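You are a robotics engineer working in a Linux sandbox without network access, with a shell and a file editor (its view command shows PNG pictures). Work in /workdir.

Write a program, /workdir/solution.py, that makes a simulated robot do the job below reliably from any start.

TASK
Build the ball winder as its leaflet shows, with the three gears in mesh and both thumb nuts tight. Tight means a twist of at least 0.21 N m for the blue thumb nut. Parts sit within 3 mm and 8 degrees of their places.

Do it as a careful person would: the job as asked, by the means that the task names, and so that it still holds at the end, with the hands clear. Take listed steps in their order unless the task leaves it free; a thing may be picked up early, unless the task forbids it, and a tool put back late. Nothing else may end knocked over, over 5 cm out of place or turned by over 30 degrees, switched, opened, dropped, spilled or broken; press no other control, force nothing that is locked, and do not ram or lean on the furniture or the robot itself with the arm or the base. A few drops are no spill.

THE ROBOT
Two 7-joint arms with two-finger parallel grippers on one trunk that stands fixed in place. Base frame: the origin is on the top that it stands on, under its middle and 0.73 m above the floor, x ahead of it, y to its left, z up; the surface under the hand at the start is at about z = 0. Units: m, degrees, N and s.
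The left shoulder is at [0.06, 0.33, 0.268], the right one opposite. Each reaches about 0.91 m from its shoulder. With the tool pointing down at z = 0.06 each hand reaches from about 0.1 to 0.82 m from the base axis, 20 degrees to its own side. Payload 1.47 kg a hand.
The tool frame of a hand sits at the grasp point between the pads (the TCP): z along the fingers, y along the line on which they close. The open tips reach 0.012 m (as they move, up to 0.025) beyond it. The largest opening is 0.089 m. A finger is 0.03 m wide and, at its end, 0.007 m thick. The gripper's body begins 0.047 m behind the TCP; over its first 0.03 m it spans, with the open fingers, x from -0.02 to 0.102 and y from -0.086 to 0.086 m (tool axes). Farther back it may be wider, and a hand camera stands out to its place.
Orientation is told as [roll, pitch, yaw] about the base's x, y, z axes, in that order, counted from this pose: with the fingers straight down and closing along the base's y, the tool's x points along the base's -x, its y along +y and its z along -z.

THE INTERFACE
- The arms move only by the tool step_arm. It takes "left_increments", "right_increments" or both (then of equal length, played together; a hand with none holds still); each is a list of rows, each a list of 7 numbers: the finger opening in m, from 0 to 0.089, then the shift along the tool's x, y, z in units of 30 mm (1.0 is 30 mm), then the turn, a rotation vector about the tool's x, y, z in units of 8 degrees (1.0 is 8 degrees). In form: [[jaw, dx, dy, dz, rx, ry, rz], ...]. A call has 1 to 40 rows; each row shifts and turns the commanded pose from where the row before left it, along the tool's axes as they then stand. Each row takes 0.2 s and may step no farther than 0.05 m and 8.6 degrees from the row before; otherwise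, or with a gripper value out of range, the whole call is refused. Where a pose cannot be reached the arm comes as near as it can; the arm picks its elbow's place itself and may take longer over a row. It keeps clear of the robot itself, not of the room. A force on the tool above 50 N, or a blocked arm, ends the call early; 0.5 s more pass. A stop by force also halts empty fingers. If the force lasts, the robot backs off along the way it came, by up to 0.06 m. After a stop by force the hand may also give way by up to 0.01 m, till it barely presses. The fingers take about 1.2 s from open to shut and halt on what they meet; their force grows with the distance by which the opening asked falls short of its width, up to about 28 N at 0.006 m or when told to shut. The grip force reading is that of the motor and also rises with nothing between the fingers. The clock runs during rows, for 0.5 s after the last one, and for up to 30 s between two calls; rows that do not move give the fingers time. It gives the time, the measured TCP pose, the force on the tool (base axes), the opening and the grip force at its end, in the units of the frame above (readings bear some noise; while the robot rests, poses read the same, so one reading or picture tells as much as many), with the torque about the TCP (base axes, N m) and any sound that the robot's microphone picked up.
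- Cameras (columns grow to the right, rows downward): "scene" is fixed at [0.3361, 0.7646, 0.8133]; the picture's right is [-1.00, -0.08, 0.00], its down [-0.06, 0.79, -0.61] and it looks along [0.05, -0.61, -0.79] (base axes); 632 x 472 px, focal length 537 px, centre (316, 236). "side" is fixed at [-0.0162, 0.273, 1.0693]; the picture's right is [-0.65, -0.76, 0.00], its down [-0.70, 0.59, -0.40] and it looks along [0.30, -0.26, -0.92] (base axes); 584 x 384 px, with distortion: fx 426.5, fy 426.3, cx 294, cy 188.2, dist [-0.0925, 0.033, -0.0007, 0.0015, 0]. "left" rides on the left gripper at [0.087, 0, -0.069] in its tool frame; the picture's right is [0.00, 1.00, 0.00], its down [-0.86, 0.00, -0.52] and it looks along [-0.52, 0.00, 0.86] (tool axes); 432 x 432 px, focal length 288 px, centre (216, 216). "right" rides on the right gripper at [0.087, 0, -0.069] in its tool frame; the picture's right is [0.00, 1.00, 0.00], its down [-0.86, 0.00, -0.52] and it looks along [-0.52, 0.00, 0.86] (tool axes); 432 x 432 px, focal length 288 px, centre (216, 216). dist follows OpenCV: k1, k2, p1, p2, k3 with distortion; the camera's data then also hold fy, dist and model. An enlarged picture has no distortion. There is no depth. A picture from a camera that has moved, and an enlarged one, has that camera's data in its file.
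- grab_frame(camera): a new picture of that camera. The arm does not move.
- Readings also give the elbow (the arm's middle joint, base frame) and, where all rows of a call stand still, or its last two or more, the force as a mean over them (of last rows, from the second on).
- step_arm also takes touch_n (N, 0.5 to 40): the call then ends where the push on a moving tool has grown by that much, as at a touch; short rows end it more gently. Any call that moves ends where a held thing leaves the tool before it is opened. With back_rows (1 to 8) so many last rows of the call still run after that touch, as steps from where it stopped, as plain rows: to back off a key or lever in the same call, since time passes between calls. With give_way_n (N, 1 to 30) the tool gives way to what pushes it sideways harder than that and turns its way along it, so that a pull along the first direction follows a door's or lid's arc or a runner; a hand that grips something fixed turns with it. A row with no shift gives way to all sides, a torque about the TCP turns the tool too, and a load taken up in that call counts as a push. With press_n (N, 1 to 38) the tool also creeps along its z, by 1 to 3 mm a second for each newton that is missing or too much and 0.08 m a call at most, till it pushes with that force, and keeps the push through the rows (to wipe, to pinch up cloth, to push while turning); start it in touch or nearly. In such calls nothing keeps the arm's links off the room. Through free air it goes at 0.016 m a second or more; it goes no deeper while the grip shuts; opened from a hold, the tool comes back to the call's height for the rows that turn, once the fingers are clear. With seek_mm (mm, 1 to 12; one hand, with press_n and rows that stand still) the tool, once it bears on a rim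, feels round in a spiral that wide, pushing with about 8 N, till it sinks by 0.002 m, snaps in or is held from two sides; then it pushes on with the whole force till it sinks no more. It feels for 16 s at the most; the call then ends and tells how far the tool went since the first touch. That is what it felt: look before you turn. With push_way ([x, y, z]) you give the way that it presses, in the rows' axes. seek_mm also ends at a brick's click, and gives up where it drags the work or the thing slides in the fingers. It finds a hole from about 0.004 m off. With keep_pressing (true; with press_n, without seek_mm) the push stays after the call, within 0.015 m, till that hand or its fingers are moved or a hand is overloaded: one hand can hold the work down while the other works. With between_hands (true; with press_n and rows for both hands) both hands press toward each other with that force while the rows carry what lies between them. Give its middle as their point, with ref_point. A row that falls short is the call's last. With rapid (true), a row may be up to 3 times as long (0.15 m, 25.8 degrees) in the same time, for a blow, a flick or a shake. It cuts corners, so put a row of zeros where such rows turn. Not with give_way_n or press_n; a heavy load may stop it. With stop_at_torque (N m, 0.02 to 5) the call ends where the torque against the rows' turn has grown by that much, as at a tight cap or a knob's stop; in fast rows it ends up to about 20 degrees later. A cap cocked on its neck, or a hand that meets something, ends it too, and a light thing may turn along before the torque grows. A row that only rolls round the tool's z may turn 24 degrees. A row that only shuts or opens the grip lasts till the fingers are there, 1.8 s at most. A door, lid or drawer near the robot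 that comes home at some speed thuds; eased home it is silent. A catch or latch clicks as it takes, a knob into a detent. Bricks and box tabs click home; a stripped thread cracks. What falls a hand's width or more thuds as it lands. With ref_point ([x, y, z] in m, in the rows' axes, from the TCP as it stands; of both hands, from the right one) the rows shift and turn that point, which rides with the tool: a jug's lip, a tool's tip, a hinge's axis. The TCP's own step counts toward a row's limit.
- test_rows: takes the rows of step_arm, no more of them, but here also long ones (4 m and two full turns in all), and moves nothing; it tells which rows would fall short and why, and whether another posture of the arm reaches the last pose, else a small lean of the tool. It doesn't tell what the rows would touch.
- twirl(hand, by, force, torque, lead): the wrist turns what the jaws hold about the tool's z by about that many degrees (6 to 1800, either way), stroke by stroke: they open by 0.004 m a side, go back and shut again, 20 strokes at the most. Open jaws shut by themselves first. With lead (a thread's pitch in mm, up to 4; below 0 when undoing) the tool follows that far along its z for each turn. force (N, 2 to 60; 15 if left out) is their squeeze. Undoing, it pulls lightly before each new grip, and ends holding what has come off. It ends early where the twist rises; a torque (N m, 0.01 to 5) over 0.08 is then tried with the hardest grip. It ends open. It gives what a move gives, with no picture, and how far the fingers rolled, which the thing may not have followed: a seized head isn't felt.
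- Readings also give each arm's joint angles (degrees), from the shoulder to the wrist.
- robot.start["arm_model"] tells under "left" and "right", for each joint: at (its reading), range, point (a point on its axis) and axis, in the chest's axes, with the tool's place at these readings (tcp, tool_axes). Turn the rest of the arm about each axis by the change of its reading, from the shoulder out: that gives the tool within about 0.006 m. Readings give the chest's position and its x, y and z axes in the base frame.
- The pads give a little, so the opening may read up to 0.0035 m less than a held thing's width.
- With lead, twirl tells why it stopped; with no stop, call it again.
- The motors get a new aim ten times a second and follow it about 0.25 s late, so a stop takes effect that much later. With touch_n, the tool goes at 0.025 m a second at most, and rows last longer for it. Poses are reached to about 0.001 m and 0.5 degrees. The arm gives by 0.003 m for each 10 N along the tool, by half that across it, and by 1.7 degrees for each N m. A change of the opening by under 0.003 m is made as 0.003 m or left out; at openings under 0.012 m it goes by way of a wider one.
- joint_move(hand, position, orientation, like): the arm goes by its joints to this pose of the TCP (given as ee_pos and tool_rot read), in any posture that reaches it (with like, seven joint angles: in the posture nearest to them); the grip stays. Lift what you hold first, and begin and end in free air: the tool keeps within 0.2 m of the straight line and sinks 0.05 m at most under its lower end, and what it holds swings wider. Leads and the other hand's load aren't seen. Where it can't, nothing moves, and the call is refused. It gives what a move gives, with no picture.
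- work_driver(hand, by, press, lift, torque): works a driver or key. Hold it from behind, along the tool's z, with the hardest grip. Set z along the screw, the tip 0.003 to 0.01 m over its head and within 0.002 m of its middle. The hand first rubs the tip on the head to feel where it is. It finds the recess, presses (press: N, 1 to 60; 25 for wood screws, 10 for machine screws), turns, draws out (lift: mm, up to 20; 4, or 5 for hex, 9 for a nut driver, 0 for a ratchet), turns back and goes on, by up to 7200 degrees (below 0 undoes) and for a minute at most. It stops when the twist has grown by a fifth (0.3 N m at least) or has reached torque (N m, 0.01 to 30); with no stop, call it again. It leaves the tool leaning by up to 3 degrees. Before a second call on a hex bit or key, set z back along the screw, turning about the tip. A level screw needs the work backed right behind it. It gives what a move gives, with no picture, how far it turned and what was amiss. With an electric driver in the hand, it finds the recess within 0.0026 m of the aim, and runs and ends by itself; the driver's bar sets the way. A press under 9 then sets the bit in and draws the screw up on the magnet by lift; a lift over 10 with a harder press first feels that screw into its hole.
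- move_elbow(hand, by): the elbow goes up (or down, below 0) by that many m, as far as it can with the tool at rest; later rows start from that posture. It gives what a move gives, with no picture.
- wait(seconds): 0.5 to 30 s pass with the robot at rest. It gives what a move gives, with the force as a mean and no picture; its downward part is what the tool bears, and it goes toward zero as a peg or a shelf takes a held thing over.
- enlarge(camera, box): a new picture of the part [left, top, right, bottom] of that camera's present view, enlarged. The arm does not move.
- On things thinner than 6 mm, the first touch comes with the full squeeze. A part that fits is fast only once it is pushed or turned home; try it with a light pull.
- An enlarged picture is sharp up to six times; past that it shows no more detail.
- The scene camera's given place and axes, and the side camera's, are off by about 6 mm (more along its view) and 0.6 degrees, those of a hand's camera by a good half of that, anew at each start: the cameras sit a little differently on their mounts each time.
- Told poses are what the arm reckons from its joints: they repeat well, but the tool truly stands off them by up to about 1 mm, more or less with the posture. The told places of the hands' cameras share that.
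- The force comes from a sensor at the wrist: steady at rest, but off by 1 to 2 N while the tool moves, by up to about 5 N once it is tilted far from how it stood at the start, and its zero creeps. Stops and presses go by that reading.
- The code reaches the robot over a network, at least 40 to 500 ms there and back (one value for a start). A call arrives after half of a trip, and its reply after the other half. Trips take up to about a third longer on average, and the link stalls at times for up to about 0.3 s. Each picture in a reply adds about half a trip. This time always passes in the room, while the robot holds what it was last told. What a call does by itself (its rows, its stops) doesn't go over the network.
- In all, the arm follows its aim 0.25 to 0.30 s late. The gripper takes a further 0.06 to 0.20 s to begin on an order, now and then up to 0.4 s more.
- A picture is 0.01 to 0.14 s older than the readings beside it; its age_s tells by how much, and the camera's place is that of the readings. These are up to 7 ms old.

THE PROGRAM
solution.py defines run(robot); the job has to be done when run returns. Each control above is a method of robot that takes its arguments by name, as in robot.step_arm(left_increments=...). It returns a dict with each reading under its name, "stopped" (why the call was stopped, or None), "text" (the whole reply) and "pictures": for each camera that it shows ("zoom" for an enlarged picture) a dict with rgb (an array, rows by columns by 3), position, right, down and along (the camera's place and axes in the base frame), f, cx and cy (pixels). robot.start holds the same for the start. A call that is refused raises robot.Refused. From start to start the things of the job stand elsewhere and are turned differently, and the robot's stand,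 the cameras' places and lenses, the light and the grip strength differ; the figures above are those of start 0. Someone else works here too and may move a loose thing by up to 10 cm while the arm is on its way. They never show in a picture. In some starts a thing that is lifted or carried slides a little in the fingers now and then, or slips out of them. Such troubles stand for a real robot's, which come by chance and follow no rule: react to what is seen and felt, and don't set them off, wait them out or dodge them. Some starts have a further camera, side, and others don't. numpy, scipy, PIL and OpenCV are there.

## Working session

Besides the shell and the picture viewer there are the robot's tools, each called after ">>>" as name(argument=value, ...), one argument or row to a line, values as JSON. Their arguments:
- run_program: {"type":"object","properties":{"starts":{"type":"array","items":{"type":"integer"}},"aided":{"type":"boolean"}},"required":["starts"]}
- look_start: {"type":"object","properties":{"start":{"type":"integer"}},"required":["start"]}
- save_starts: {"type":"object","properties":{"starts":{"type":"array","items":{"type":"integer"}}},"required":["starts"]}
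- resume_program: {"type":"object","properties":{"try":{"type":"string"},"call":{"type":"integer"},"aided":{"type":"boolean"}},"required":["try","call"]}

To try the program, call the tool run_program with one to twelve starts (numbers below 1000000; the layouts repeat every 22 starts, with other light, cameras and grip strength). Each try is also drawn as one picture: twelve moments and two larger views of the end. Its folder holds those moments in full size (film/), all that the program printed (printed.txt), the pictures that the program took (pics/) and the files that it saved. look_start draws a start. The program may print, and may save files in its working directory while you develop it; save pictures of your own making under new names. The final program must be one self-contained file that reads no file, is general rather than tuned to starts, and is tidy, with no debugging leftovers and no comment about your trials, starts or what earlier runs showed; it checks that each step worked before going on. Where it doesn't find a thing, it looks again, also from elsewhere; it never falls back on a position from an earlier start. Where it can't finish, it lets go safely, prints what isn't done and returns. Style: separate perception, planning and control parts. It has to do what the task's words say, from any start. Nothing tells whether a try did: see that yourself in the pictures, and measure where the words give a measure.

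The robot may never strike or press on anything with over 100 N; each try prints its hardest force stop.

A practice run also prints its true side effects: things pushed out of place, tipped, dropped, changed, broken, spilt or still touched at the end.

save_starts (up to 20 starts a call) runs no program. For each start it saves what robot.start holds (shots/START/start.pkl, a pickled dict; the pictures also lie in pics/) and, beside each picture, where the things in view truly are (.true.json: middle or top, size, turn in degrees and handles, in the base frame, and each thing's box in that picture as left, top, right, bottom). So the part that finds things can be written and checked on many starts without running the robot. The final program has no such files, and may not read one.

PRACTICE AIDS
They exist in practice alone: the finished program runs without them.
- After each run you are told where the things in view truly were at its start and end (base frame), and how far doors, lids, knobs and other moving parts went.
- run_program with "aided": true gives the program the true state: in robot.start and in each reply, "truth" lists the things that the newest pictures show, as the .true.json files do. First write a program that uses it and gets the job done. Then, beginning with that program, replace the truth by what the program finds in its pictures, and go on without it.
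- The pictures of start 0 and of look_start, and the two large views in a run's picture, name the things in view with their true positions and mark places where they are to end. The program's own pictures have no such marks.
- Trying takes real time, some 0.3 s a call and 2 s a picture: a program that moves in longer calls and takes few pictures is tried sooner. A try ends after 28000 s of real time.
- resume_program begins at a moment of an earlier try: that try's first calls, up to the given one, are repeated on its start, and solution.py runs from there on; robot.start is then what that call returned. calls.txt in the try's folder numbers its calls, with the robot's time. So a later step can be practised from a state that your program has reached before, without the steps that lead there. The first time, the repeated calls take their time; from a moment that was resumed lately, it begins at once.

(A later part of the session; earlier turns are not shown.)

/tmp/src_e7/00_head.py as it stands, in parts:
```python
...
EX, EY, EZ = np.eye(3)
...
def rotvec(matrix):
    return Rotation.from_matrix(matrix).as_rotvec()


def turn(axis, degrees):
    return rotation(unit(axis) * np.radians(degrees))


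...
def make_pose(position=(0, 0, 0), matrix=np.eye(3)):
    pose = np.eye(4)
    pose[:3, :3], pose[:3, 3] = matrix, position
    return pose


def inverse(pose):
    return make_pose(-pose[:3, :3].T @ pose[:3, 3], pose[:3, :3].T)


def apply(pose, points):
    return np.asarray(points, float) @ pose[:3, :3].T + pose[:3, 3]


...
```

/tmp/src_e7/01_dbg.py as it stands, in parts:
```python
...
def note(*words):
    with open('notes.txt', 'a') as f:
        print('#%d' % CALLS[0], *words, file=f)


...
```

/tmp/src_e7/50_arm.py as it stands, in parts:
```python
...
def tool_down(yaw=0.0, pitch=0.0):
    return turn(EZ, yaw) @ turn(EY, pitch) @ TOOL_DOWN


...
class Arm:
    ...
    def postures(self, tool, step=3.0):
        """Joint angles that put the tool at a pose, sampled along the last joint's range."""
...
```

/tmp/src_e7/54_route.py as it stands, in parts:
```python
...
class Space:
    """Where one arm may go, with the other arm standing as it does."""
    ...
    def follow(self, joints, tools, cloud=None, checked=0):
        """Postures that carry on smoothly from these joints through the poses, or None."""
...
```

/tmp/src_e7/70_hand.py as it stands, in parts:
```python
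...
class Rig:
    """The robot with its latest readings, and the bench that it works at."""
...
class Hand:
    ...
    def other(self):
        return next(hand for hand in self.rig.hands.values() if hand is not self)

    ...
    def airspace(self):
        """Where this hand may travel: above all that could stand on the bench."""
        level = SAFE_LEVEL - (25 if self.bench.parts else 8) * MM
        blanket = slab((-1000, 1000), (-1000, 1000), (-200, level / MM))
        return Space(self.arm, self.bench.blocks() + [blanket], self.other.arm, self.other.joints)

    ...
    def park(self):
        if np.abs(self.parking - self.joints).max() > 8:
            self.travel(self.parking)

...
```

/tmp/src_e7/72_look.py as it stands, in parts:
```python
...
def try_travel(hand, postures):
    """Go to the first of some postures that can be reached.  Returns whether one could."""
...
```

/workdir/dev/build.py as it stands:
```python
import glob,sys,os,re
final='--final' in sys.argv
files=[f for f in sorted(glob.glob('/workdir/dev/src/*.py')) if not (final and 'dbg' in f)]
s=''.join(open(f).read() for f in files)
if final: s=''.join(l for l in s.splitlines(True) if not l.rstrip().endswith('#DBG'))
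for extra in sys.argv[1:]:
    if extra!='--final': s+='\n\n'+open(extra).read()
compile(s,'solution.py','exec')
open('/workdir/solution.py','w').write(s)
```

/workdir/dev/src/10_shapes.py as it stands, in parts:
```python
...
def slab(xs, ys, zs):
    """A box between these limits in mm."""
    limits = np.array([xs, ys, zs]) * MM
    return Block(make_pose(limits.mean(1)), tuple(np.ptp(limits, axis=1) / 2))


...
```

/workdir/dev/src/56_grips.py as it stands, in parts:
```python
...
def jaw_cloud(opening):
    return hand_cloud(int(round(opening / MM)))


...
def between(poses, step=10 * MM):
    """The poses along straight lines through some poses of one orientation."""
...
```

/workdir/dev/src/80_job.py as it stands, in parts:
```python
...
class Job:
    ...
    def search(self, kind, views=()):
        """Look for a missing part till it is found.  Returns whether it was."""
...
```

```bash
cd /workdir/dev; cat src/12_kit.py; cat rp.py; cat ed.py
```

```text
def moved(corners, x=0.0, y=0.0, z=0.0):
    return corners + np.array([x, y, z]) * MM


def toothed_disc(teeth):
    """A gear's body: module 4, 12 mm thick, with a tooth on its x axis."""
    pitch = 2.0 * teeth
    flank = [(pitch - 6.5, 2.9), (pitch - 4.45, 2.91), (pitch - 0.4, 2.58), (pitch + 3.3, 0.95)]
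    tooth = prism(flank + [(x, -y) for x, y in flank], 0.4, 12)
    return ([lathe((0.4, pitch - 4.45), (12, pitch - 4.45))]
            + [tooth @ turn(EZ, 360 * k / teeth).T for k in range(teeth)])


def annulus(*profile, count=32):
    """A ring with a convex section of (z, radius) pairs in mm, as a chain of convex pieces."""
    section = np.array([(radius, 0, z) for z, radius in profile]) * MM
    return [np.vstack([section @ turn(EZ, 360 * (k + end) / count).T for end in (0, 1)]) for k in range(count)]


def wire_eye(z, radius, wire):
    """An upright ring of round wire."""
    section = [(wire * np.sin(a), radius + wire * np.cos(a)) for a in np.arange(16) * np.pi / 8]
    return [moved(piece @ turn(EX, 90).T, z=z) for piece in annulus(*section, count=12)]


@dataclass(frozen=True)
class Hold:
    """A stretch of a part's z axis where the fingers may close on it; sizes in mm."""
    bottom: float
    top: float
    width: float
    azimuths: tuple = tuple(range(0, 360, 15))   # of the tool's x axis; the pads close across it
    cost: float = 0.0


@dataclass(eq=False)
class Kind:
    """A sort of part.  Its z axis points up its bore or tenon, from the end that goes on first."""
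    name: str
    count: int
    colour: str
    shape: Shape
    blocks: list
    holds: list
    rests: tuple            # tilts of its z axis at which it can come to rest, likeliest first
    period: float = 0.0     # it looks the same after this turn about z; 0 if it is round
    teeth: int = 0
    marker: Shape = None    # the piece of a gear that tells one tooth from the next
    body: Shape = None      # what has the part's colour, if it also has steel pieces
    perches: tuple = (0.0,)     # heights in mm above the ground at which it may be kept
    stands: bool = True     # whether it can safely be stood on the mat

    def __post_init__(self):
        self.body = self.body or self.shape

    @property
    def lies(self):
        """The tilts at which it lies on its side."""
        return [tilt for tilt in self.rests if 35 < tilt < 110 and not self.teeth]


SLANT = 25.0
PIN_ON_HEAD = make_pose([0, 0, 56 * MM], turn(EY, SLANT))
PIN_ON_CRANK = make_pose([-41 * MM, 0, 12 * MM])
SQUARE = (0, 90, 180, 270)

BUSH = Kind("brass bush", 3, "brass",
            Shape([lathe((0, 12.4), (0.6, 13), (3.4, 13), (4, 12.4)),
                   lathe((4, 7), (29.4, 7), (30, 6.4))], [circle(4.2, 30), mouth(4.9)]),
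            [drum(13, 0, 4), drum(7, 4, 30)], [Hold(5, 29.4, 14)], (0, 24, 102, 180))
CRANK_PIN = moved(lathe((12, 3), (50.8, 3), (52, 1.8)), -41)
CRANK_GEAR = Kind("crank gear", 1, "red",
                  Shape(toothed_disc(28) + [lathe((12, 16), (24.8, 16)), CRANK_PIN], [circle(7.3, 24.8)]),
                  [drum(59.4, 0, 12), drum(16, 12, 25), drum(3, 12, 52, x=-41)],
                  [Hold(12, 24.8, 32)], (0, 8, 160), 360, 28, Shape([CRANK_PIN]))
IDLER = Kind("idler gear", 1, "white",
             Shape(toothed_disc(14) + [lathe((12, 14), (24.8, 14))], [circle(7.3, 24.8)]),
             [drum(31.4, 0, 12), drum(14, 12, 25)], [Hold(12, 24.8, 28)],
             (0, 15, 180, 90), 360 / 14, 14)
SQUARE_HUB = np.vstack([box((-12, 12), (-12, 12), (12, 26.2)), rectangle(10.5, 10.5, 27.7)])
SPOOL_GEAR = Kind("spool gear", 1, "black",
                  Shape(toothed_disc(12) + [SQUARE_HUB], [circle(7.25, 27.7)]),
                  [drum(27.4, 0, 12), slab((-12, 12), (-12, 12), (12, 28))],
                  [Hold(12, 26.2, 24, SQUARE)], (0, 17, 180, 90), 90, 12, Shape([SQUARE_HUB]))
WASHER = Kind("washer", 2, "steel",
              Shape(annulus((0, 12.4), (0.6, 13), (2.4, 13), (3, 12.4), (3, 5.05), (2.25, 4.3), (0.75, 4.3), (0, 5.05))),
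              [drum(13, 0, 3)], [Hold(-3, 3, 26)], (0, 20), perches=(8.0, 0.0))
NUT = Kind("thumb nut", 2, "blue",
           Shape([lathe((0, 8), (5.8, 8)), lathe((5.8, 14.5), (19.3, 14.5), (20.6, 12.5), (21.5, 9))],
                 [mouth(4.6)]),
           [drum(8, 0, 6), drum(15, 6, 21.5)], [Hold(3, 19.3, 29)], (0, 20, 42, 90, 180))
CRANK_GRIP = Kind("crank grip", 1, "brown",
                  Shape([lathe((0, 7.9), (12.5, 7.9)), lathe((12.5, 11), (50, 11), (55, 7))], [mouth(4)]),
                  [drum(8, 0, 12.5), drum(11, 12.5, 55)], [Hold(12.5, 50, 22)], (0, 90))
HEAD_BLOCK = np.vstack([rectangle(18.9, 18.9, 0.3),
                        apply(PIN_ON_HEAD, rectangle(18.9 / np.cos(np.radians(SLANT)), 18.9, 0))])
HEAD = Kind("spool head", 1, "wood",
            Shape([HEAD_BLOCK, apply(PIN_ON_HEAD, lathe((-1, 4), (56.2, 4), (57.7, 2.5)))]),
            [slab((-19, 19), (-19, 19), (0, 50)), slab((-21, 21), (-19, 19), (-14, 0)).at(PIN_ON_HEAD),
             drum(4, 0, 58).at(PIN_ON_HEAD)],
            [Hold(0, 56, 38, (0, 180)), Hold(0, 47, 38, (90, 270))], (0, 15, 90), 360,
            body=Shape([HEAD_BLOCK]))
DISC = Kind("spool disc", 1, "red",
            Shape([lathe((0, 40), (4.2, 40), count=64), lathe((4.2, 11), (19.6, 11))], [circle(4.25, 19.6)]),
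            [drum(40, 0, 4.5), drum(11, 4.5, 20)], [Hold(4.5, 19.6, 22)], (0, 11, 152, 180))
SPOOL = Kind("winding spool", 1, "cream",
             Shape([lathe((0, 16.05), (40.5, 16.05), (71.8, 14.6), (77, 11))], [mouth(5)]),
             [drum(16, 0, 77)], [Hold(0, 44, 32)], (0, 90, 180))
GUIDE_FOOT = rounded_box(8, 6, 1, 15, 44.8)
GUIDE = Kind("yarn guide", 1, "black",
             Shape([box((-6, 6), (-4, 4), (0, 15)), GUIDE_FOOT] + wire_eye(128, 8, 1.3),
                   mirrors=[lathe((44.8, 2), (120, 2), count=12)]),
             [slab((-6, 6), (-4, 4), (0, 15)), slab((-8, 8), (-6, 6), (15, 45)),
              drum(2, 45, 120), slab((-10, 10), (-2, 2), (118, 138))],
             [Hold(15, 44, 16, (90, 270)), Hold(15, 44, 12, (0, 180), 0.5)], (0, 92), 180,
             body=Shape([GUIDE_FOOT]), perches=(2.0, 0.0), stands=False)
GUIDE_STAND = Kind("guide's stand", 1, "wood", Shape([box((-13.8, 13.8), (-11.8, 11.8), (-2, 14.5))]),
                   [slab((-14, 14), (-12, 12), (-2, 15))], [], (0,), 180)
POST_BODY = [lathe((15, 8), (18.3, 8), (22.9, 5.7)), lathe((22.9, 5.7), (35, 5.7)),
             lathe((35, 5.7), (39, 8), (49, 8), (51, 6))]
POST = Kind("tension post", 2, "green", Shape([lathe((0, 3.2), (0.8, 4), (15, 4))] + POST_BODY),
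            [drum(4, 0, 15), drum(8, 15, 51)], [Hold(36, 49, 16)], (0, 90, 180),
            body=Shape(POST_BODY), stands=False)
STAND = Kind("wooden stand", 2, "wood",
             Shape([box((-11.7, 11.7), (-11.7, 11.7), (0, 16.8))], [circle(4.6, 16.8)]),
             [slab((-12, 12), (-12, 12), (0, 17))], [], (0,), 90)
KINDS = (CRANK_GEAR, DISC, IDLER, SPOOL_GEAR, WASHER, NUT, BUSH, HEAD, SPOOL, CRANK_GRIP, POST, STAND, GUIDE)

# The base's frame: the middle of the board's top, y along the board toward the crank.
CRANK_AXLE, IDLER_AXLE, SPOOL_AXLE = (10.05, 71.85, 46.4), (10.05, -12.9, 46.4), (10.05, -65.7, 29.2)
AXLES = (CRANK_AXLE, IDLER_AXLE, SPOOL_AXLE)    # x, y and height in mm
POST_HOLES, GUIDE_HOLE = ((-52, -40), (-52, -82)), (-46, -126)
CLEATS = ([((70.5 * side, 78.4 * side), (-87.2, 87.2), (-20, -12.8)) for side in (1, -1)]
          + [((-42.1, 42.1), (145.5 * side, 153.4 * side), (-20, -12.8)) for side in (1, -1)])
AXLES_SHAPE = Shape([moved(lathe((0, 3.95), (top - 1, 3.95), (top, 2.95)), x, y) for x, y, top in AXLES])
BASE_SHAPE = Shape(
    [box((-69.9, 69.9), (-144.9, 144.9), (-19.5, 0))] + [box(*cleat) for cleat in CLEATS] + AXLES_SHAPE.solids,
    [moved(circle(4.4, 0), *hole) for hole in POST_HOLES] + [moved(rectangle(4.4, 6.4, 0), *GUIDE_HOLE)],
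    spacing=3 * MM)
BASE_BLOCKS = ([slab((-70, 70), (-145, 145), (-20, 0))] + [slab(*cleat) for cleat in CLEATS]
               + [drum(4, 0, top, x, y) for x, y, top in AXLES])
TABLE_LEVEL, MAT_LEVEL, BOARD_LEVEL = 0.0, 9.3 * MM, 29.2 * MM

# How widely each material's tint scatters, and its colours from shade to full light.
MATERIALS = {
    "mat": (0.018, (54, 80, 74), (85, 127, 120), (110, 162, 154)),
    "table": (0.016, (110, 90, 60), (209, 184, 139), (248, 232, 182), (255, 255, 212)),
    "board": (0.016, (177, 152, 106), (236, 217, 161), (255, 255, 205)),
    "wood": (0.035, (78, 58, 30), (135, 101, 56), (215, 168, 104)),
    "cream": (0.022, (81, 78, 60), (200, 188, 154), (250, 244, 206), (255, 255, 252)),
    "white": (0.022, (70, 71, 60), (180, 176, 158), (246, 246, 230), (255, 255, 255)),
    "steel": (0.025, (120, 116, 108), (190, 190, 184), (255, 255, 255)),
    "black": (0.04, (15, 16, 14), (46, 46, 42), (84, 83, 78)),
    "brown": (0.04, (36, 27, 18), (70, 51, 34), (132, 96, 71)),
    "red": (0.035, (90, 48, 24), (158, 94, 59), (207, 135, 95)),
    "brass": (0.07, (58, 42, 3), (123, 90, 21), (240, 215, 120)),
    "green": (0.055, (30, 56, 37), (59, 95, 63), (108, 155, 112)),
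    "blue": (0.04, (24, 42, 53), (62, 97, 129), (103, 136, 168)),
}
GLOSSY = ("brass", "green", "blue", "black")
BACKDROPS = (("mat",), ("table",), ("mat", "table", "board"))

# What stands round the base, in the base's frame.
LEAFLET_SHAPE = Shape([np.array([(x, y, z) for y in (-211, 211)
                                 for x, z in ((220, -20), (373, 245), (420, -20))]) * MM], spacing=50 * MM)
GROUND_BLOCKS = [slab((-160, 425), (-430, 430), (-60, -19.9)), slab((-1000, 1000), (-1000, 1000), (-200, -29.2))]
ROOM_BLOCKS = [slab((425, 1000), (-1000, 1000), (-200, 2000)),
               slab((-1000, 1000), (-1500, -610), (-200, 2000)),
               Block(make_pose([0.383, 0, 0.0625], turn(EY, 30)), (0.1, 0.212, 0.156))]
MAT_AREA = ((-0.16, 0.425), (-0.43, 0.43))
BOARD_AREA = ((-0.07, 0.07), (-0.145, 0.145))
BENCH_AREA = ((-0.33, 0.42), (-0.6, 0.66))


def beyond(area, base, points):
    """How far each point lies outside a rectangle of the base's frame; below zero inside."""
    local = apply(inverse(base), points)[..., :2]
    return np.max(np.abs(local - np.mean(area, 1)) - np.ptp(area, 1) / 2, -1)


def ground_level(base, points):
    return np.select([beyond(BOARD_AREA, base, points) < 0, beyond(MAT_AREA, base, points) < 0],
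                     [BOARD_LEVEL, MAT_LEVEL], TABLE_LEVEL)
import pickle,glob,cv2
def replies(run):
    out=[]
    with open(glob.glob(f'/workdir/runs/*{run}/replies.pkl')[-1],'rb') as f:
        while True:
            try: out.append(pickle.load(f))
            except EOFError: break
    return out
def calls(run): return [r for r in replies(run) if r[0]!='refused']
def side(run,names,cols=None,sz=None):
    import numpy as np
    d=glob.glob(f'/workdir/runs/*{run}')[-1]
    ims=[cv2.imread(f) for n in names for f in sorted(glob.glob(f'{d}/{n}*.jpg'))]
    if sz: ims=[cv2.resize(i,(sz,sz),interpolation=cv2.INTER_AREA) for i in ims]
    cols=cols or len(ims)
    while len(ims)%cols: ims.append(ims[0]*0)
    cv2.imwrite('/workdir/v/a.png',np.vstack([np.hstack(ims[i:i+cols]) for i in range(0,len(ims),cols)]))
def sub(f,a,b,n=1):
    f='/workdir/dev/src/'+f
    s=open(f).read(); assert s.count(a)>=1,(f,a[:60]); assert n!=1 or s.count(a)==1,('many',f,a[:60]); open(f,'w').write(s.replace(a,b))
def between(f,a,b,new):
    f='/workdir/dev/src/'+f
    s=open(f).read(); i=s.index(a); j=s.index(b,i) if b else len(s); open(f,'w').write(s[:i]+new+s[j:])
```

```bash
cd /workdir/dev; cat x_col.py; grep -rl "fall short\|would fall" ../runs/*/printed.txt ../runs/*/notes.txt 2>/dev/null | head; ls ../runs | head -40; cat load.py; cat dbg.py | head -30
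```

```text
def run(robot):
    rig=Rig(robot)
    for h in rig.hands.values(): h.park()
    for name,col in (('left',1),('right',1)):
        hand=rig.hands[name]
        C=np.array([0.06,0.33*col,0])
        if name=='right':
            rig.hands['left'].park()
        for hd,yaw,pitch in ((-32,-13,0),(-32,-13,-15),(-32,167,15),(-32,167,0),(0,0,0),(0,180,10),(0,90,0)):
            d=turn(EZ,hd)@EX
            M=tool_down(yaw,pitch)
            first=make_pose(C+0.19*d+0.03*EZ,M)
            hi=shifted(first,0.2*EZ)
            sp=hand.airspace()
            ps=sp.postures(hi,hand.joints)[0]
            if not len(ps) or not try_travel(hand,ps[:1]): print(name,hd,yaw,pitch,'no posture'); continue
            poses=[first]+[shifted(first,-0.004*k*d) for k in range(1,34)]
            rows=[]
            for a,b in zip([hand.aim]+poses,poses):
                c=inverse(a)@b
                rows.append([0.024,*map(float,c[:3,3]/0.03),*map(float,np.degrees(rotvec(c[:3,:3]))/8)])
            r=robot.test_rows(**{name+'_increments':rows})
            cloud=jaw_cloud(0.024).fine
            gaps=[]
            for p in poses:
                q=apply(p,cloud)-C; gaps.append(int(1000*np.hypot(q[:,0],q[:,1])[q[:,2]<0.27].min()))
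            print(name,hd,yaw,pitch,np.round(hand.joints),gaps); print('   ',r['text'][:330].replace('\n',' | '))
        hand.park()
../runs/006_start0/printed.txt
../runs/017_start0/printed.txt
../runs/025_start11/printed.txt
003_start0
004_start0
005_start0
006_start0
007_start0
008_start0
009_start109
009_start120
009_start131
010_start112
010_start113
010_start115
010_start119
010_start121
010_start123
010_start126
010_start129
010_start130
011_start0
011_start1
011_start3
012_start0
012_start1
013_start1
014_start0
014_start3
014_start4
015_start3
016_start3
017_start0
018_start1
019_start3
020_start5
020_start6
020_start7
020_start8
021_start0
021_start14
021_start17
021_start6
import glob,pickle,sys,os,json,time
def load(g,upto=None):
    for f in sorted(glob.glob('/workdir/dev/src/*.py')):
        if upto and os.path.basename(f)[:2]>upto: break
        exec(compile(open(f).read(),f,'exec'),g)
def draw(view,items,up=2,occ=(),label=None):
    im=cv2.resize(view.rgb[...,::-1],None,fx=up,fy=up,interpolation=cv2.INTER_CUBIC).copy()
    for shape,pose in items:
        e=expected_edges(view,shape,pose,screens_before(view,shape,pose,occ))
        for p,o in zip(e.pixels,e.outline):
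            cv2.circle(im,tuple((((p+0.5)*up-0.5)*16).round().astype(int).tolist()),14,(255,0,255) if o else (255,80,0),-1,cv2.LINE_AA,4)
    if label: cv2.putText(im,label,(3,14),0,0.45,(0,255,255),1)
    return im
def montage(ims,cols,name='/workdir/v/a.png',sz=None):
    ims=[cv2.resize(i,(sz,sz),interpolation=cv2.INTER_AREA) if sz else i for i in ims]
    while len(ims)%cols: ims.append(np.zeros_like(ims[0]))
    cv2.imwrite(name,np.vstack([np.hstack(ims[i:i+cols]) for i in range(0,len(ims),cols)]))
def fmt(pose):
    z=pose[:3,2]
    return '(%.2f %.2f %.2f) tilt %.2f@%.0f yaw %.2f'%(*(pose[:3,3]*1000),angle_between(z,EZ),heading(z),heading(pose[:3,0]))
def ortho(view,z,xr=(-0.25,0.85),yr=(-0.95,0.8),res=0.002,grid=0.1):
    X,Y=np.meshgrid(np.arange(xr[1],xr[0],-res),np.arange(yr[1],yr[0],-res),indexing='ij')
    px=view.project(np.stack([X,Y,np.full_like(X,z)],-1))
    im=sample(view.rgb,px)[...,::-1].copy(); im[~view.inside(px)]=0
    if grid:
        for x in np.arange(np.ceil(xr[0]/grid)*grid,xr[1],grid):
            v=int(round((xr[1]-x)/res)); cv2.line(im,(0,v),(9999,v),(255,100,0),1); cv2.putText(im,'%.2f'%x,(2,v-2),0,0.35,(0,255,255),1)
        for y in np.arange(np.ceil(yr[0]/grid)*grid,yr[1],grid):
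            u=int(round((yr[1]-y)/res)); cv2.line(im,(u,0),(u,9999),(255,100,0),1); cv2.putText(im,'%.2f'%y,(u+2,10),0,0.35,(0,255,255),1)
    return im
def start(n): return pickle.load(open(f'/workdir/shots/{n}/start.pkl','rb'))
def dataset(n):
    f=glob.glob(f'/workdir/runs/0*_start{n}/data.pkl')[0]
    log,truth,am,chest=pickle.load(open(f,'rb'))
    out=[]
```

```bash
cd /workdir/dev; cat ../runs/025_start11/printed.txt | cut -c1-700; cat ../runs/017_start0/printed.txt | cut -c1-400 | head -30; cat x_m.py
```

```text
left -32 -13 0 [ 149.   84. -144.  157.   37.  103.  150.] [84, 80, 76, 73, 69, 65, 61, 58, 54, 50, 47, 43, 40, 37, 34, 31, 28, 26, 24, 23, 21, 20, 19, 17, 16, 15, 14, 13, 11, 10, 11, 13, 14, 12]
    left hand would fall short: row 1, 2, 3, 4, 5, 6, 7, 8, 9, 10, 11, 12, 13, 14, 15, 16, 17, 18, 19, 20, 21, 22, 23, 24, 25, 26, 27, 28, 29, 30, 31, 32, 33, 34 (row 1: the arm would meet the robot's body; short by 0.06 m and 0.0 degrees; no clear posture reaches the last pose from here)
left -32 -13 -15 [ 137.   64. -148.  154. -141.  -75.  -44.] [70, 66, 63, 59, 55, 52, 49, 46, 42, 40, 37, 34, 32, 31, 29, 28, 27, 25, 24, 23, 21, 20, 16, 13, 9, 6, 2, 0, 0, 1, 1, 0, 0, 0]
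    left hand would fall short: row 1, 2, 3, 4, 5, 6, 7, 8, 9, 10, 11, 12, 13, 14, 15, 16, 17, 18, 19, 20, 21, 22, 23, 24, 25, 26, 27, 28, 29, 30, 31, 32, 33, 34 (row 1: the arm would meet the robot's body; short by 0.009 m and 0.0 degrees; no clear posture reaches the last pose from here)
left -32 167 15 [ 133.   66. -148.  155. -139.  -77.  132.] [101, 97, 93, 89, 85, 81, 77, 73, 69, 65, 61, 57, 53, 49, 45, 41, 37, 34, 30, 26, 22, 18, 15, 12, 8, 5, 1, 0, 1, 2, 0, 0, 1, 0]
    left hand would fall short: row 5, 6, 7, 8, 9, 10, 11, 12, 13, 14, 15, 16, 17, 18, 19, 20, 21, 22, 23, 24, 25, 26, 27, 28, 29, 30, 31, 32, 33, 34 (row 5: the arm would meet the robot's body; short by 0.004 m and 0.0 degrees; no clear posture reaches the last pose from here)
left -32 167 0 [ 149.   85. -144.  157.   37.  103.  -30.] [130, 126, 122, 118, 114, 110, 106, 102, 98, 94, 90, 86, 82, 78, 74, 70, 66, 62, 58, 54, 50, 46, 42, 38, 34, 30, 26, 22, 18, 14, 10, 6, 2, 2]
    left hand would fall short: row 1, 2, 3, 4, 5, 6, 7, 8, 9, 10, 11, 12, 13, 14, 15, 16, 17, 18, 19, 20, 21, 22, 23, 24, 25, 26, 27, 28, 29, 30, 31, 32, 33, 34 (row 1: the arm would meet the robot's body; short by 0.061 m and 0.0 degrees; no clear posture reaches the last pose from here)
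left 0 0 0 [ 129.   77. -148.  158.   31.   96.  140.] [80, 76, 72, 68, 64, 60, 56, 52, 48, 44, 40, 36, 32, 28, 24, 20, 16, 12, 8, 4, 1, 1, 1, 1, 1, 2, 1, 1, 1, 1, 2, 2, 1, 0]
    left hand would fall short: row 1, 2, 3, 4, 5, 6, 7, 8, 9, 10, 11, 12, 13, 14, 15, 16, 17, 18, 19, 20, 21, 22, 23, 24, 25, 26, 27, 28, 29, 30, 31, 32, 33, 34 (row 1: the arm would meet the robot's body; short by 0.048 m and 0.0 degrees; no clear posture reaches the last pose from here)
left 0 180 10 [ 117.   49. -150.  150. -149.  -69.  130.] [112, 108, 104, 100, 96, 92, 88, 84, 80, 76, 72, 68, 64, 60, 56, 52, 48, 44, 40, 36, 32, 28, 24, 20, 16, 12, 8, 5, 1, 0, 0, 1, 1, 0]
    left hand would fall short: row 11, 12, 13, 14, 15, 16, 17, 18, 19, 20, 21, 22, 23, 24, 25, 26, 27, 28, 29, 30, 31, 32, 33, 34 (row 11: the arm would meet the robot's body; short by 0.004 m and 0.0 degrees; no clear posture reaches the last pose from here)
left 0 90 0 [ 102.   48. -136.  144. -148.  -77.   36.] [126, 122, 118, 114, 110, 106, 102, 98, 94, 90, 86, 82, 78, 74, 70, 66, 62, 58, 54, 50, 46, 42, 38, 34, 30, 26, 22, 18, 14, 10, 6, 2, 1, 1]
    left hand would fall short: row 8, 9, 10, 11, 12, 13, 14, 15, 16, 17, 18, 19, 20, 21, 22, 23, 24, 25, 26, 27, 28, 29, 30, 31, 32, 33, 34 (row 8: the arm would meet the robot's body; short by 0.005 m and 0.0 degrees; no clear posture reaches the last pose from here)
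right -32 -13 0 no posture
right -32 -13 -15 no posture
right -32 167 15 no posture
right -32 167 0 [ 50.  24.  30.  88. -12.  71.  95.] [130, 126, 122, 118, 114, 110, 106, 102, 98, 94, 90, 86, 82, 78, 74, 70, 66, 62, 58, 54, 50, 46, 42, 38, 34, 30, 26, 22, 18, 14, 10, 6, 2, 2]
    right hand would fall short: row 1, 2, 3, 4, 5, 6, 7, 8, 9, 10, 11, 12, 13, 14, 15, 16, 17, 18, 19, 20, 21, 22, 23, 24, 25, 26, 27, 28, 29, 30, 31, 32, 33, 34 (row 1: the arm would meet the other arm; short by 0.165 m and 0.0 degrees; no clear posture reaches the last pose from here)
right 0 0 0 no posture
right 0 180 10 no posture
right 0 90 0 no posture
[0, 0, 4, 0, 0, 0] left hand would fall short: row 1 (row 1: the arm would meet the robot's body; short by 0.12 m and 0.0 degrees; another posture of the arm reaches the last pose) ['stopped', 'text', 'left hand would fall short', 'pictures']
[0, 0, -1, 0, 0, 0] every row is in reach ['stopped', 'text', 'every row is in reach', 'pictures']
[1, 0, 0, 0, 0, 0] left hand would fall short: row 1 (row 1: the arm would meet the robot's body; short by 0.03 m and 0.0 degrees; no clear posture reaches the last pose from here; it does with the tool turned by [-11.0, 11.0, 0.0] degrees about the base axes) ['stopped', 'text', 'left hand would fall short', 'pictures']
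[-1, 0, 0, 0, 0, 0] every row is in reach ['stopped', 'text', 'every row is in reach', 'pictures']
[0, 1, 0, 0, 0, 0] every row is in reach ['stopped', 'text', 'every row is in reach', 'pictures']
[0, -1, 0, 0, 0, 0] every row is in reach ['stopped', 'text', 'every row is in reach', 'pictures']
t: 293.9
left_ee_pos: [0.232, 0.356, 0.2153]
left_tool_rot: [0.0, 0.1, 0.0]
left_contact_force: [0.1, 0.3, 0.4]
left_moment: [-0.04, -0.01, -0.02]
left_opening: 0.0236
left_grip_force: 0.0
left_joint angles: [61.6, -45.7, -39.8, 148.2, 151.4, -72.3, 40.9]
left_elbow: [0.0032, 0.5061, 0.5022]
left hand out of reach, approached as far as the arm can: row 1 (row 1: the arm would meet the robot's body 0239
right_grip_force: 0.0
right_joint angles: [-44.5, -38.9, 21.3, 121.2, 8.7, 104.5, 153.0]
right_elbow: [-0.0311, -0.2139, 0.5271]
left joints allow a turn about the tool's z of: [250.0, 0.0]
chest position: [0.0001, -0.0001, 0.2679]
chest axes: [[1.0, 0.0, 0.0], [0.0, 1.0, 0.0], [0.0, 0.0, 1.0]]
import re
def run(robot):
    rig=Rig(robot); h=rig.hands['left']
    for a in rig.hands.values(): a.park()
    col=Obstacles([drum(66,0,14,60,330),drum(52,0,320,60,330)]); pole=Obstacles([slab(*CENTRE_POLE)])
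    def probe(name,obs,c,d,yaw,z,pitch=0):
        d=np.array(d,float)
        T0=make_pose(np.array([*c,z])+d*0.26,tool_down(yaw,pitch))
        if not look_from(h,shifted(T0,(0.25-z)*EZ)): note(name,yaw,z,'no start');return
        poses=[shifted(T0,-d*0.006*k) for k in range(39)]
        rows=[]
        for a,b in zip([h.aim,*poses],poses):
            ch=inverse(a)@b; rows.append([float(v) for v in (0.03,*ch[:3,3]/0.03,*np.degrees(rotvec(ch[:3,:3]))/8)])
        t=robot.test_rows(left_increments=rows)['text']
        m=re.search(r'\(row (\d+): ([^;]*);',t)
        if not m: note(name,yaw,z,t[:100]);return
        k=int(m.group(1))-1
        note(name,d[:2],'yaw',yaw,'z',z,'first bad row',k,mm(poses[k][:3,3]),m.group(2),'my gap at last good %.0f'%(obs.clearance(hand_cloud(30),poses[max(k-1,0)],0.3)*1000))
    for d in ((1,0,0),(0.707,-0.707,0),(0.707,0.707,0)):
      for yaw in (0,90,180):
        for z in (0.03,0.2):
            probe('column',col,(0.06,0.33),d,yaw+heading(d),z)
    for yaw in (0,90,180):
        for z in (0.03,0.2):
            probe('pole',pole,(0.06,0.0),(1,0,0),yaw,z)
            probe('pole',pole,(0.06,0.0),(0.8,0.6,0),yaw+37,z)
            probe('othercol',Obstacles([drum(66,0,14,60,-330),drum(52,0,320,60,-330)]),(0.06,-0.33),(0.707,0.707,0),yaw+45,z) if 0 else None
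```

```bash
cd /workdir/runs; sed -n '/bush on the crank/,$p' 028_start11/notes.txt | cut -c1-220 | head -40; echo; sed -n '/thumb nut on the crank/,$p' 028_start21/notes.txt | cut -c1-220 | head -40
```

```text
#186 ===== bush on the crank axle
#187 plan bush on the crank axle right STAGED cost 9.9 (-22.56 0.00 14.98) tilt 45.00@0 yaw 0.0
#199 study brass bush 3 score 0.85 support 0.82 (165.64 272.37 12.85) tilt 100.75@167 yaw -18.3 -> (165.83 271.70 13.14) tilt 102.40@168 yaw -17.5
#201 plan bush on the crank axle left STAGED cost 12.3 (-22.56 0.00 14.98) tilt 45.00@0 yaw 0.0
#204 POSTURE [  70.    3.  -76.  118. -109.  -40.  128.] [  54.    2.  -59.  118. -111.  -39.  128.]
#210 remeasure brass bush 4 score 0.83 0.82 support 0.82 0.80 (165.83 271.70 13.14) tilt 102.40@168 yaw -17.5 -> (165.69 272.28 13.53) tilt 102.46@168 yaw -17.5 OK
#213 remeasure brass bush 5 score 0.81 0.77 support 0.81 0.76 (165.69 272.28 13.53) tilt 102.46@168 yaw -17.5 -> (165.76 272.22 13.76) tilt 102.81@168 yaw -17.3 OK
#215 gripped brass bush False opening 23.9 of 14.0 (26.77 0.17 26.49) tilt 45.18@-180 yaw -0.1 F [1.5 0.4 0. ]
#218 MISS [11.44 -1.68 17.96]
#219 TROUBLE the fingers did not close on the brass bush
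#220 plan bush on the crank axle left STAGED cost 14.5 (-23.94 6.41 19.59) tilt 60.00@-15 yaw -15.0
#242 study brass bush 3 score 0.84 support 0.82 (165.76 272.22 13.76) tilt 102.81@168 yaw -17.3 -> (165.85 272.50 13.44) tilt 102.47@168 yaw -17.5
#242 plan bush on the crank axle left STAGED cost 14.3 (-23.94 6.41 19.59) tilt 60.00@-15 yaw -15.0
#251 remeasure brass bush 4 score 0.84 0.86 support 0.82 0.84 (165.85 272.50 13.44) tilt 102.47@168 yaw -17.5 -> (165.75 272.43 13.50) tilt 102.47@168 yaw -17.5 OK
#254 remeasure brass bush 5 score 0.84 0.84 support 0.82 0.82 (165.75 272.43 13.50) tilt 102.47@168 yaw -17.5 -> (165.68 272.24 13.73) tilt 102.47@168 yaw -17.5 OK
#256 gripped brass bush False opening 23.9 of 14.0 (28.77 0.36 41.68) tilt 59.98@-180 yaw 28.2 F [ 1.4  0.6 -0.1]
#259 MISS [7.83 -8.39 28.67]
#260 TROUBLE the fingers did not close on the brass bush
#275 study brass bush 3 score 0.83 support 0.81 (165.68 272.24 13.73) tilt 102.47@168 yaw -17.5 -> (165.66 272.64 13.35) tilt 102.46@168 yaw -17.5
#275 TROUBLE there is no way to take the brass bush
#275 plan bush on the crank axle left STAGED cost 12.3 (-22.56 0.00 14.98) tilt 45.00@0 yaw 0.0
#296 study brass bush 3 score 0.83 support 0.81 (165.66 272.64 13.35) tilt 102.46@168 yaw -17.5 -> (165.74 272.41 13.45) tilt 102.48@168 yaw -17.5
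#296 plan bush on the crank axle left STAGED cost 12.3 (-22.56 0.00 14.98) tilt 45.00@0 yaw 0.0
#305 remeasure brass bush 4 score 0.83 0.84 support 0.81 0.81 (165.74 272.41 13.45) tilt 102.48@168 yaw -17.5 -> (165.74 272.48 13.71) tilt 102.45@168 yaw -17.5 OK
#308 remeasure brass bush 5 score 0.82 0.77 support 0.80 0.75 (165.74 272.48 13.71) tilt 102.45@168 yaw -17.5 -> (165.68 272.41 13.90) tilt 102.83@168 yaw -17.3 OK
#310 gripped brass bush False opening 23.9 of 14.0 (26.65 0.33 27.05) tilt 44.76@180 yaw -0.1 F [ 1.7  0.5 -0.2]
#313 MISS [11.14 -1.96 18.72]
#314 TROUBLE the fingers did not close on the brass bush
#315 plan bush on the crank axle left STAGED cost 14.5 (-23.94 6.41 19.59) tilt 60.00@-15 yaw -15.0
#337 study brass bush 3 score 0.85 support 0.83 (165.68 272.41 13.90) tilt 102.83@168 yaw -17.3 -> (165.83 272.40 13.29) tilt 102.48@168 yaw -17.5
#347 study brass bush 3 score 0.84 support 0.81 (165.83 272.40 13.29) tilt 102.48@168 yaw -17.5 -> (165.76 272.44 13.34) tilt 102.42@168 yaw -17.5
#347 TROUBLE there is no way to take the brass bush
#347 plan bush on the crank axle left STAGED cost 12.3 (-22.56 0.00 14.98) tilt 45.00@0 yaw 0.0
#356 remeasure brass bush 4 score 0.84 0.86 support 0.81 0.82 (165.76 272.44 13.34) tilt 102.42@168 yaw -17.5 -> (165.70 272.50 13.54) tilt 102.46@168 yaw -17.5 OK
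#359 remeasure brass bush 5 score 0.82 0.76 support 0.80 0.75 (165.70 272.50 13.54) tilt 102.46@168 yaw -17.5 -> (165.71 272.45 13.87) tilt 102.74@168 yaw -17.4 OK
#361 gripped brass bush False opening 23.9 of 14.0 (27.06 0.51 27.28) tilt 44.76@-180 yaw 0.0 F [ 1.8  0.6 -0.2]
#364 MISS [11.13 -1.87 18.65]
#365 TROUBLE the fingers did not close on the brass bush
#366 plan bush on the crank axle left STAGED cost 14.4 (-23.94 6.41 19.59) tilt 60.00@-15 yaw -15.0
#388 study brass bush 3 score 0.84 support 0.83 (165.71 272.45 13.87) tilt 102.74@168 yaw -17.4 -> (166.03 272.43 13.50) tilt 102.46@168 yaw -17.5

#591 ===== thumb nut on the crank axle
#591 plan thumb nut on the crank axle right STAGED cost 15.5 (-22.57 6.05 9.52) tilt 60.00@-15 yaw 165.0
#592 POSTURE [ 45.  -2. -22. 124. -51.   7.   7.] [ 34.  -2. -12. 124. -49.   6.   5.]
#593 POSTURE [  65.    1.  -65.  117. -105.  -42.  -26.] [  22.    1.  -22.  117. -105.  -41.  -26.]
#609 study thumb nut 3 score 0.67 support 0.61 (176.41 -356.90 14.64) tilt 86.89@175 yaw 168.5 -> (177.19 -355.12 14.75) tilt 90.70@-176 yaw 42.5
#609 plan thumb nut on the crank axle right STAGED cost 15.6 (-22.57 6.05 9.52) tilt 60.00@-15 yaw 165.0
#612 POSTURE [  51.    2.  -78.  120. -105.  -50.  -54.] [  40.    1.  -68.  120. -106.  -50.  -54.]
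#618 remeasure thumb nut 4 score 0.68 0.70 support 0.59 0.53 (177.19 -355.12 14.75) tilt 90.70@-176 yaw 42.5 -> (177.75 -354.85 14.58) tilt 91.36@-175 yaw 26.6 OK
#621 remeasure thumb nut 5 score 0.67 0.64 support 0.56 0.47 (177.75 -354.85 14.58) tilt 91.36@-175 yaw 26.6 -> (178.01 -354.15 13.37) tilt 90.87@-174 yaw 37.0 OK
#623 gripped thumb nut False opening 38.7 of 29.0 (-20.48 -0.10 21.71) tilt 59.80@0 yaw -152.0 F [0.1 1.5 0.6]
#626 MISS [3.06 -1.40 5.13]
#627 TROUBLE the fingers did not close on the thumb nut
#628 plan thumb nut on the crank axle right STAGED cost 17.4 (-22.57 6.05 9.52) tilt 60.00@-15 yaw -15.0
#647 study thumb nut 3 score 0.72 support 0.67 (178.01 -354.15 13.37) tilt 90.87@-174 yaw 37.0 -> (176.98 -355.17 14.70) tilt 89.89@-175 yaw 106.1
#647 plan thumb nut on the crank axle right STAGED cost 17.4 (-22.57 6.05 9.52) tilt 60.00@-15 yaw -15.0
#656 remeasure thumb nut 4 score 0.73 0.76 support 0.68 0.70 (176.98 -355.17 14.70) tilt 89.89@-175 yaw 106.1 -> (177.06 -355.10 14.53) tilt 90.18@-175 yaw 75.9 OK
#659 remeasure thumb nut 5 score 0.72 0.68 support 0.67 0.68 (177.06 -355.10 14.53) tilt 90.18@-175 yaw 75.9 -> (177.23 -355.19 14.74) tilt 90.46@-175 yaw 53.8 OK
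#661 gripped thumb nut False opening 38.7 of 29.0 (20.42 -0.11 22.60) tilt 59.84@180 yaw 27.8 F [-0.5  1.3  0.2]
#664 MISS [3.70 -1.30 5.79]
#665 TROUBLE the fingers did not close on the thumb nut
#680 study thumb nut 3 score 0.69 support 0.68 (177.23 -355.19 14.74) tilt 90.46@-175 yaw 53.8 -> (176.92 -355.29 14.58) tilt 89.94@-176 yaw 100.9
#680 TROUBLE there is no way to take the thumb nut
#680 plan thumb nut on the crank axle right STAGED cost 15.6 (-22.57 6.05 9.52) tilt 60.00@-15 yaw 165.0
#698 study thumb nut 3 score 0.67 support 0.61 (176.92 -355.29 14.58) tilt 89.94@-176 yaw 100.9 -> (177.13 -354.91 14.50) tilt 90.59@-176 yaw 46.8
#698 plan thumb nut on the crank axle right STAGED cost 15.6 (-22.57 6.05 9.52) tilt 60.00@-15 yaw 165.0
#707 remeasure thumb nut 4 score 0.68 0.69 support 0.59 0.53 (177.13 -354.91 14.50) tilt 90.59@-176 yaw 46.8 -> (177.76 -354.78 14.48) tilt 91.27@-175 yaw 27.3 OK
#710 remeasure thumb nut 5 score 0.68 0.63 support 0.57 0.45 (177.76 -354.78 14.48) tilt 91.27@-175 yaw 27.3 -> (178.02 -354.22 13.37) tilt 90.89@-174 yaw 35.7 OK
#713 gripped thumb nut True opening 29.3 of 29.0 (-19.34 0.25 14.68) tilt 60.09@0 yaw -151.7 F [-0.6  1.7  1.1]
#716 in hand thumb nut support 0.76 (-1.77 0.82 2.37) tilt 3.11@-168 yaw -1.3
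#718 MISS [0.79 -0.10 -154.72]
#720 MISS [0.79 -0.10 -154.72]
#720 TROUBLE the right hand falls short of its goal
#722 MISS [0.00 0.00 -154.71]
#724 MISS [0.00 0.00 -154.71]
#724 RECOVER the right hand falls short of its goal
#726 MISS [0.00 0.00 -154.71]
#728 MISS [0.00 0.00 -154.71]
#728 RECOVER the right hand falls short of its goal
#730 MISS [0.00 0.00 -154.71]
#732 MISS [0.00 0.00 -154.71]
```

View /workdir/shots/11/pics/000_scene.png

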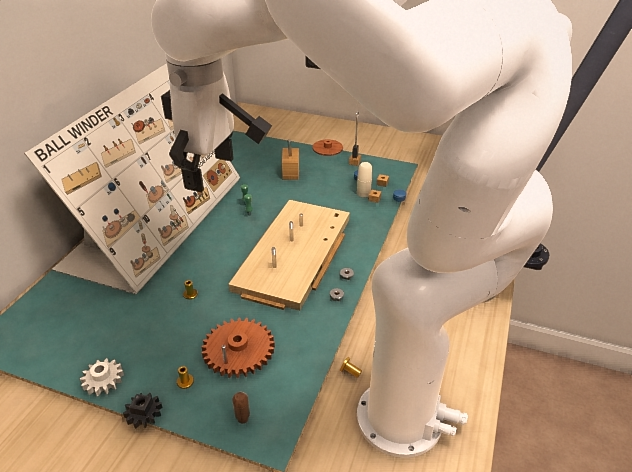

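```bash
cd /workdir/runs; grep -l "first bad row" */notes.txt; grep -h "first bad row" */notes.txt | cut -c1-200 | head -40
```

```text
018_start1/notes.txt
#7 column [1. 0.] yaw 0.0 z 0.03 first bad row 10 [260.00 330.00 30.00] the arm would meet the robot's body my gap at last good 44
#7 column [1. 0.] yaw 0.0 z 0.2 first bad row 15 [230.00 330.00 200.00] the arm would meet the robot's body my gap at last good 14
#12 column [1. 0.] yaw 90.0 z 0.03 first bad row 15 [230.00 330.00 30.00] joint 4 at its end (1 is at the shoulder) my gap at last good 58
#12 column [1. 0.] yaw 90.0 z 0.2 first bad row 18 [212.00 330.00 200.00] the arm would meet the robot's body my gap at last good 40
#14 column [1. 0.] yaw 180.0 z 0.03 first bad row 15 [230.00 330.00 30.00] joint 4 at its end (1 is at the shoulder) my gap at last good 67
#14 column [1. 0.] yaw 180.0 z 0.2 first bad row 24 [176.00 330.00 200.00] the arm would meet the robot's body my gap at last good 13
#17 column [ 0.707 -0.707] yaw -45.0 z 0.03 first bad row 10 [201.40 188.60 30.00] the arm would meet the robot's body my gap at last good 44
#17 column [ 0.707 -0.707] yaw -45.0 z 0.2 first bad row 15 [180.19 209.81 200.00] the arm would meet the robot's body my gap at last good 14
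#22 column [ 0.707 -0.707] yaw 45.0 z 0.03 first bad row 15 [180.19 209.81 30.00] joint 4 at its end (1 is at the shoulder) my gap at last good 58
#22 column [ 0.707 -0.707] yaw 45.0 z 0.2 first bad row 18 [167.46 222.54 200.00] the arm would meet the robot's body my gap at last good 40
#24 column [ 0.707 -0.707] yaw 135.0 z 0.03 first bad row 14 [184.43 205.57 30.00] the arm would meet the robot's body my gap at last good 73
#24 column [ 0.707 -0.707] yaw 135.0 z 0.2 first bad row 24 [142.01 247.99 200.00] the arm would meet the robot's body my gap at last good 13
#26 pole [1. 0.] yaw 0 z 0.03 first bad row 34 [116.00 0.00 30.00] the arm would meet the robot's body my gap at last good -44
#27 pole [0.8 0.6] yaw 37 z 0.03 first bad row 34 [104.80 33.60 30.00] the arm would meet the robot's body my gap at last good -39
#31 pole [1. 0.] yaw 90 z 0.03 first bad row 35 [110.00 0.00 30.00] the arm would meet the robot's body my gap at last good -21
#32 pole [0.8 0.6] yaw 127 z 0.03 first bad row 35 [100.00 30.00 30.00] the arm would meet the robot's body my gap at last good -27
```

```bash
cd /workdir/dev; cat > x_g.py <<'EOF'
import re, pickle
def run(robot):
    rig=Rig(robot); data=[]
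    for a in rig.hands.values(): a.park()
    def probe(hand,C,hd,lean,spin,z,jaws=(0.024,),r0=0.235,r1=0.08):
        d=turn(EZ,hd)@EX
        M=turn(EZ,hd)@turn(EY,lean)@tool_down(0,0)@turn(EZ,spin)
        if M[:,2]@d>1e-6: M=turn(EZ,hd)@turn(EY,-lean)@tool_down(0,0)@turn(EZ,spin)
        at=lambda r,z: make_pose(C+r*d+z*EZ,M)
        free=Space(hand.arm,[slab((-1000,1000),(-1000,1000),(-200,-100))],hand.other.arm,hand.other.joints)
        path=None
        for r in (0.12,0.14,0.16,0.18,0.2):
            for q in free.postures(at(r,z))[0][:60:6]:
                path=free.follow(q,between([at(r,z),at(r0,z),at(r0,0.24)],0.03)[1:])
                if path is not None: break
            if path is not None: break
        if path is None or not try_travel(hand,[path[-1]]): note(hand.name,hd,lean,spin,z,'no posture'); return
        for jaw in jaws:
            lo,hi=r1,r0; why=''
            for _ in range(2):
                rs=np.linspace(hi,lo,30)
                poses=[at(r0,z)]+[at(r,z) for r in rs]
                rows=[]
                for a,b in zip([hand.aim]+poses,poses):
                    c=inverse(a)@b
                    rows.append([jaw,*map(float,c[:3,3]/0.03),*map(float,np.degrees(rotvec(c[:3,:3]))/8)])
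                t=robot.test_rows(**{hand.name+'_increments':rows})['text']
                m=re.search(r'\(row (\d+): ([^;]*);',t)
                if not m: why='free'; break
                k=int(m.group(1))-2; why=m.group(2)
                if k<1: why+=' AT START'; break
                hi,lo=rs[k-1],rs[k]
            T=at(hi,z); P=jaw_cloud(jaw).fine; Q=apply(T,P)-C; dd=np.hypot(Q[:,0],Q[:,1]); dd[Q[:,2]>0.27]=1; i=dd.argmin()
            note(hand.name,'C',C[1],'hd',hd,'lean',lean,'spin',spin,'z',z,'jaw',jaw,'TCP r %.0f'%(hi*1000),'cloud r %.0f'%(dd[i]*1000),np.round(P[i]*1000),'at z %.0f'%(Q[i,2]*1000),'planned to %.0f'%(r*1000),why[:40])
            data.append((hand.name,C,T,jaw,why,hand.joints,hand.other.joints))
    L,R=rig.hands['left'],rig.hands['right']
    C=np.array([0.06,0.33,0])
    for hd in (-30,10):
        for lean in (60,45,30):
            for spin in (0,180,90):
                probe(L,C,hd,lean,spin,0.03,(0.0,0.04) if hd<0 else (0.024,))
    for z in (0.08,0.14,0.2,0.26):
        for spin in (0,180):
            probe(L,C,-30,60,spin,z)
    sp=L.airspace(); ps=sp.postures(make_pose([0.2,0.48,0.55],tool_down(0,-60)))[0]
    if len(ps): try_travel(L,ps[:3])
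    note('left parked',L.joints)
    for lean in (0,15,30,45):
        for spin in (0,180,90):
            probe(R,C,-30,lean,spin,0.03)
    R.park()
    pickle.dump(data,open('guard.pkl','wb'))
EOF
python3 build.py x_g.py
```

```text
(no output)
```

>>> run_program(
  starts=[11],
)

```text
start 11: the program ran to its end; ended at 206 s after 174 calls; force stops 0; side effects: none; picture: runs/029_start11/film.png
truly, at the start (base frame, m): flanged brass bush middle [0.151, 0.275, 0.01], turned -135.0 degrees; flanged brass bush middle [0.478, 0.216, 0.024], turned 49.0 degrees; flanged brass bush middle [0.386, 0.388, 0.024], turned -164.0 degrees; large crank gear middle [0.338, 0.3, 0.035], turned -91.0 degrees; white idler gear middle [0.509, 0.428, 0.022], turned -132.0 degrees; black spool gear middle [0.415, 0.457, 0.023], turned 9.0 degrees; steel axle washer middle [0.225, 0.13, 0.019], turned -90.0 degrees; steel axle washer middle [0.225, 0.07, 0.019], turned -90.0 degrees; crank grip middle [0.273, 0.416, 0.037], turned -42.0 degrees; slanted spool head middle [0.461, -0.224, 0.064], turned 109.0 degrees; spool disc middle [0.423, -0.386, 0.019], turned 4.0 degrees; winding spool middle [0.275, -0.214, 0.048], turned -36.0 degrees; wire yarn guide middle [0.335, -0.34, 0.08], turned -90.0 degrees; green tension post middle [0.485, -0.046, 0.035], turned -44.0 degrees; green tension post middle [0.509, -0.078, 0.035], turned 172.0 degrees; blue thumb nut middle [0.192, -0.217, 0.02], turned 141.0 degrees
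truly, at the end (base frame, m): flanged brass bush middle [0.151, 0.275, 0.01], turned -135.0 degrees; flanged brass bush middle [0.478, 0.216, 0.024], turned 49.0 degrees; flanged brass bush middle [0.386, 0.388, 0.024], turned -164.0 degrees; large crank gear middle [0.338, 0.3, 0.035], turned -91.0 degrees; white idler gear middle [0.509, 0.428, 0.022], turned -132.0 degrees; black spool gear middle [0.415, 0.457, 0.023], turned 9.0 degrees; steel axle washer middle [0.225, 0.13, 0.019], turned -90.0 degrees; steel axle washer middle [0.225, 0.07, 0.019], turned -90.0 degrees; crank grip middle [0.273, 0.416, 0.037], turned -42.0 degrees; slanted spool head middle [0.461, -0.224, 0.064], turned 109.0 degrees; spool disc middle [0.423, -0.386, 0.019], turned 4.0 degrees; winding spool middle [0.275, -0.214, 0.048], turned -36.0 degrees; wire yarn guide middle [0.335, -0.34, 0.08], turned -90.0 degrees; green tension post middle [0.485, -0.046, 0.035], turned -44.0 degrees; green tension post middle [0.509, -0.078, 0.035], turned 172.0 degrees; blue thumb nut middle [0.192, -0.217, 0.02], turned 141.0 degrees
```

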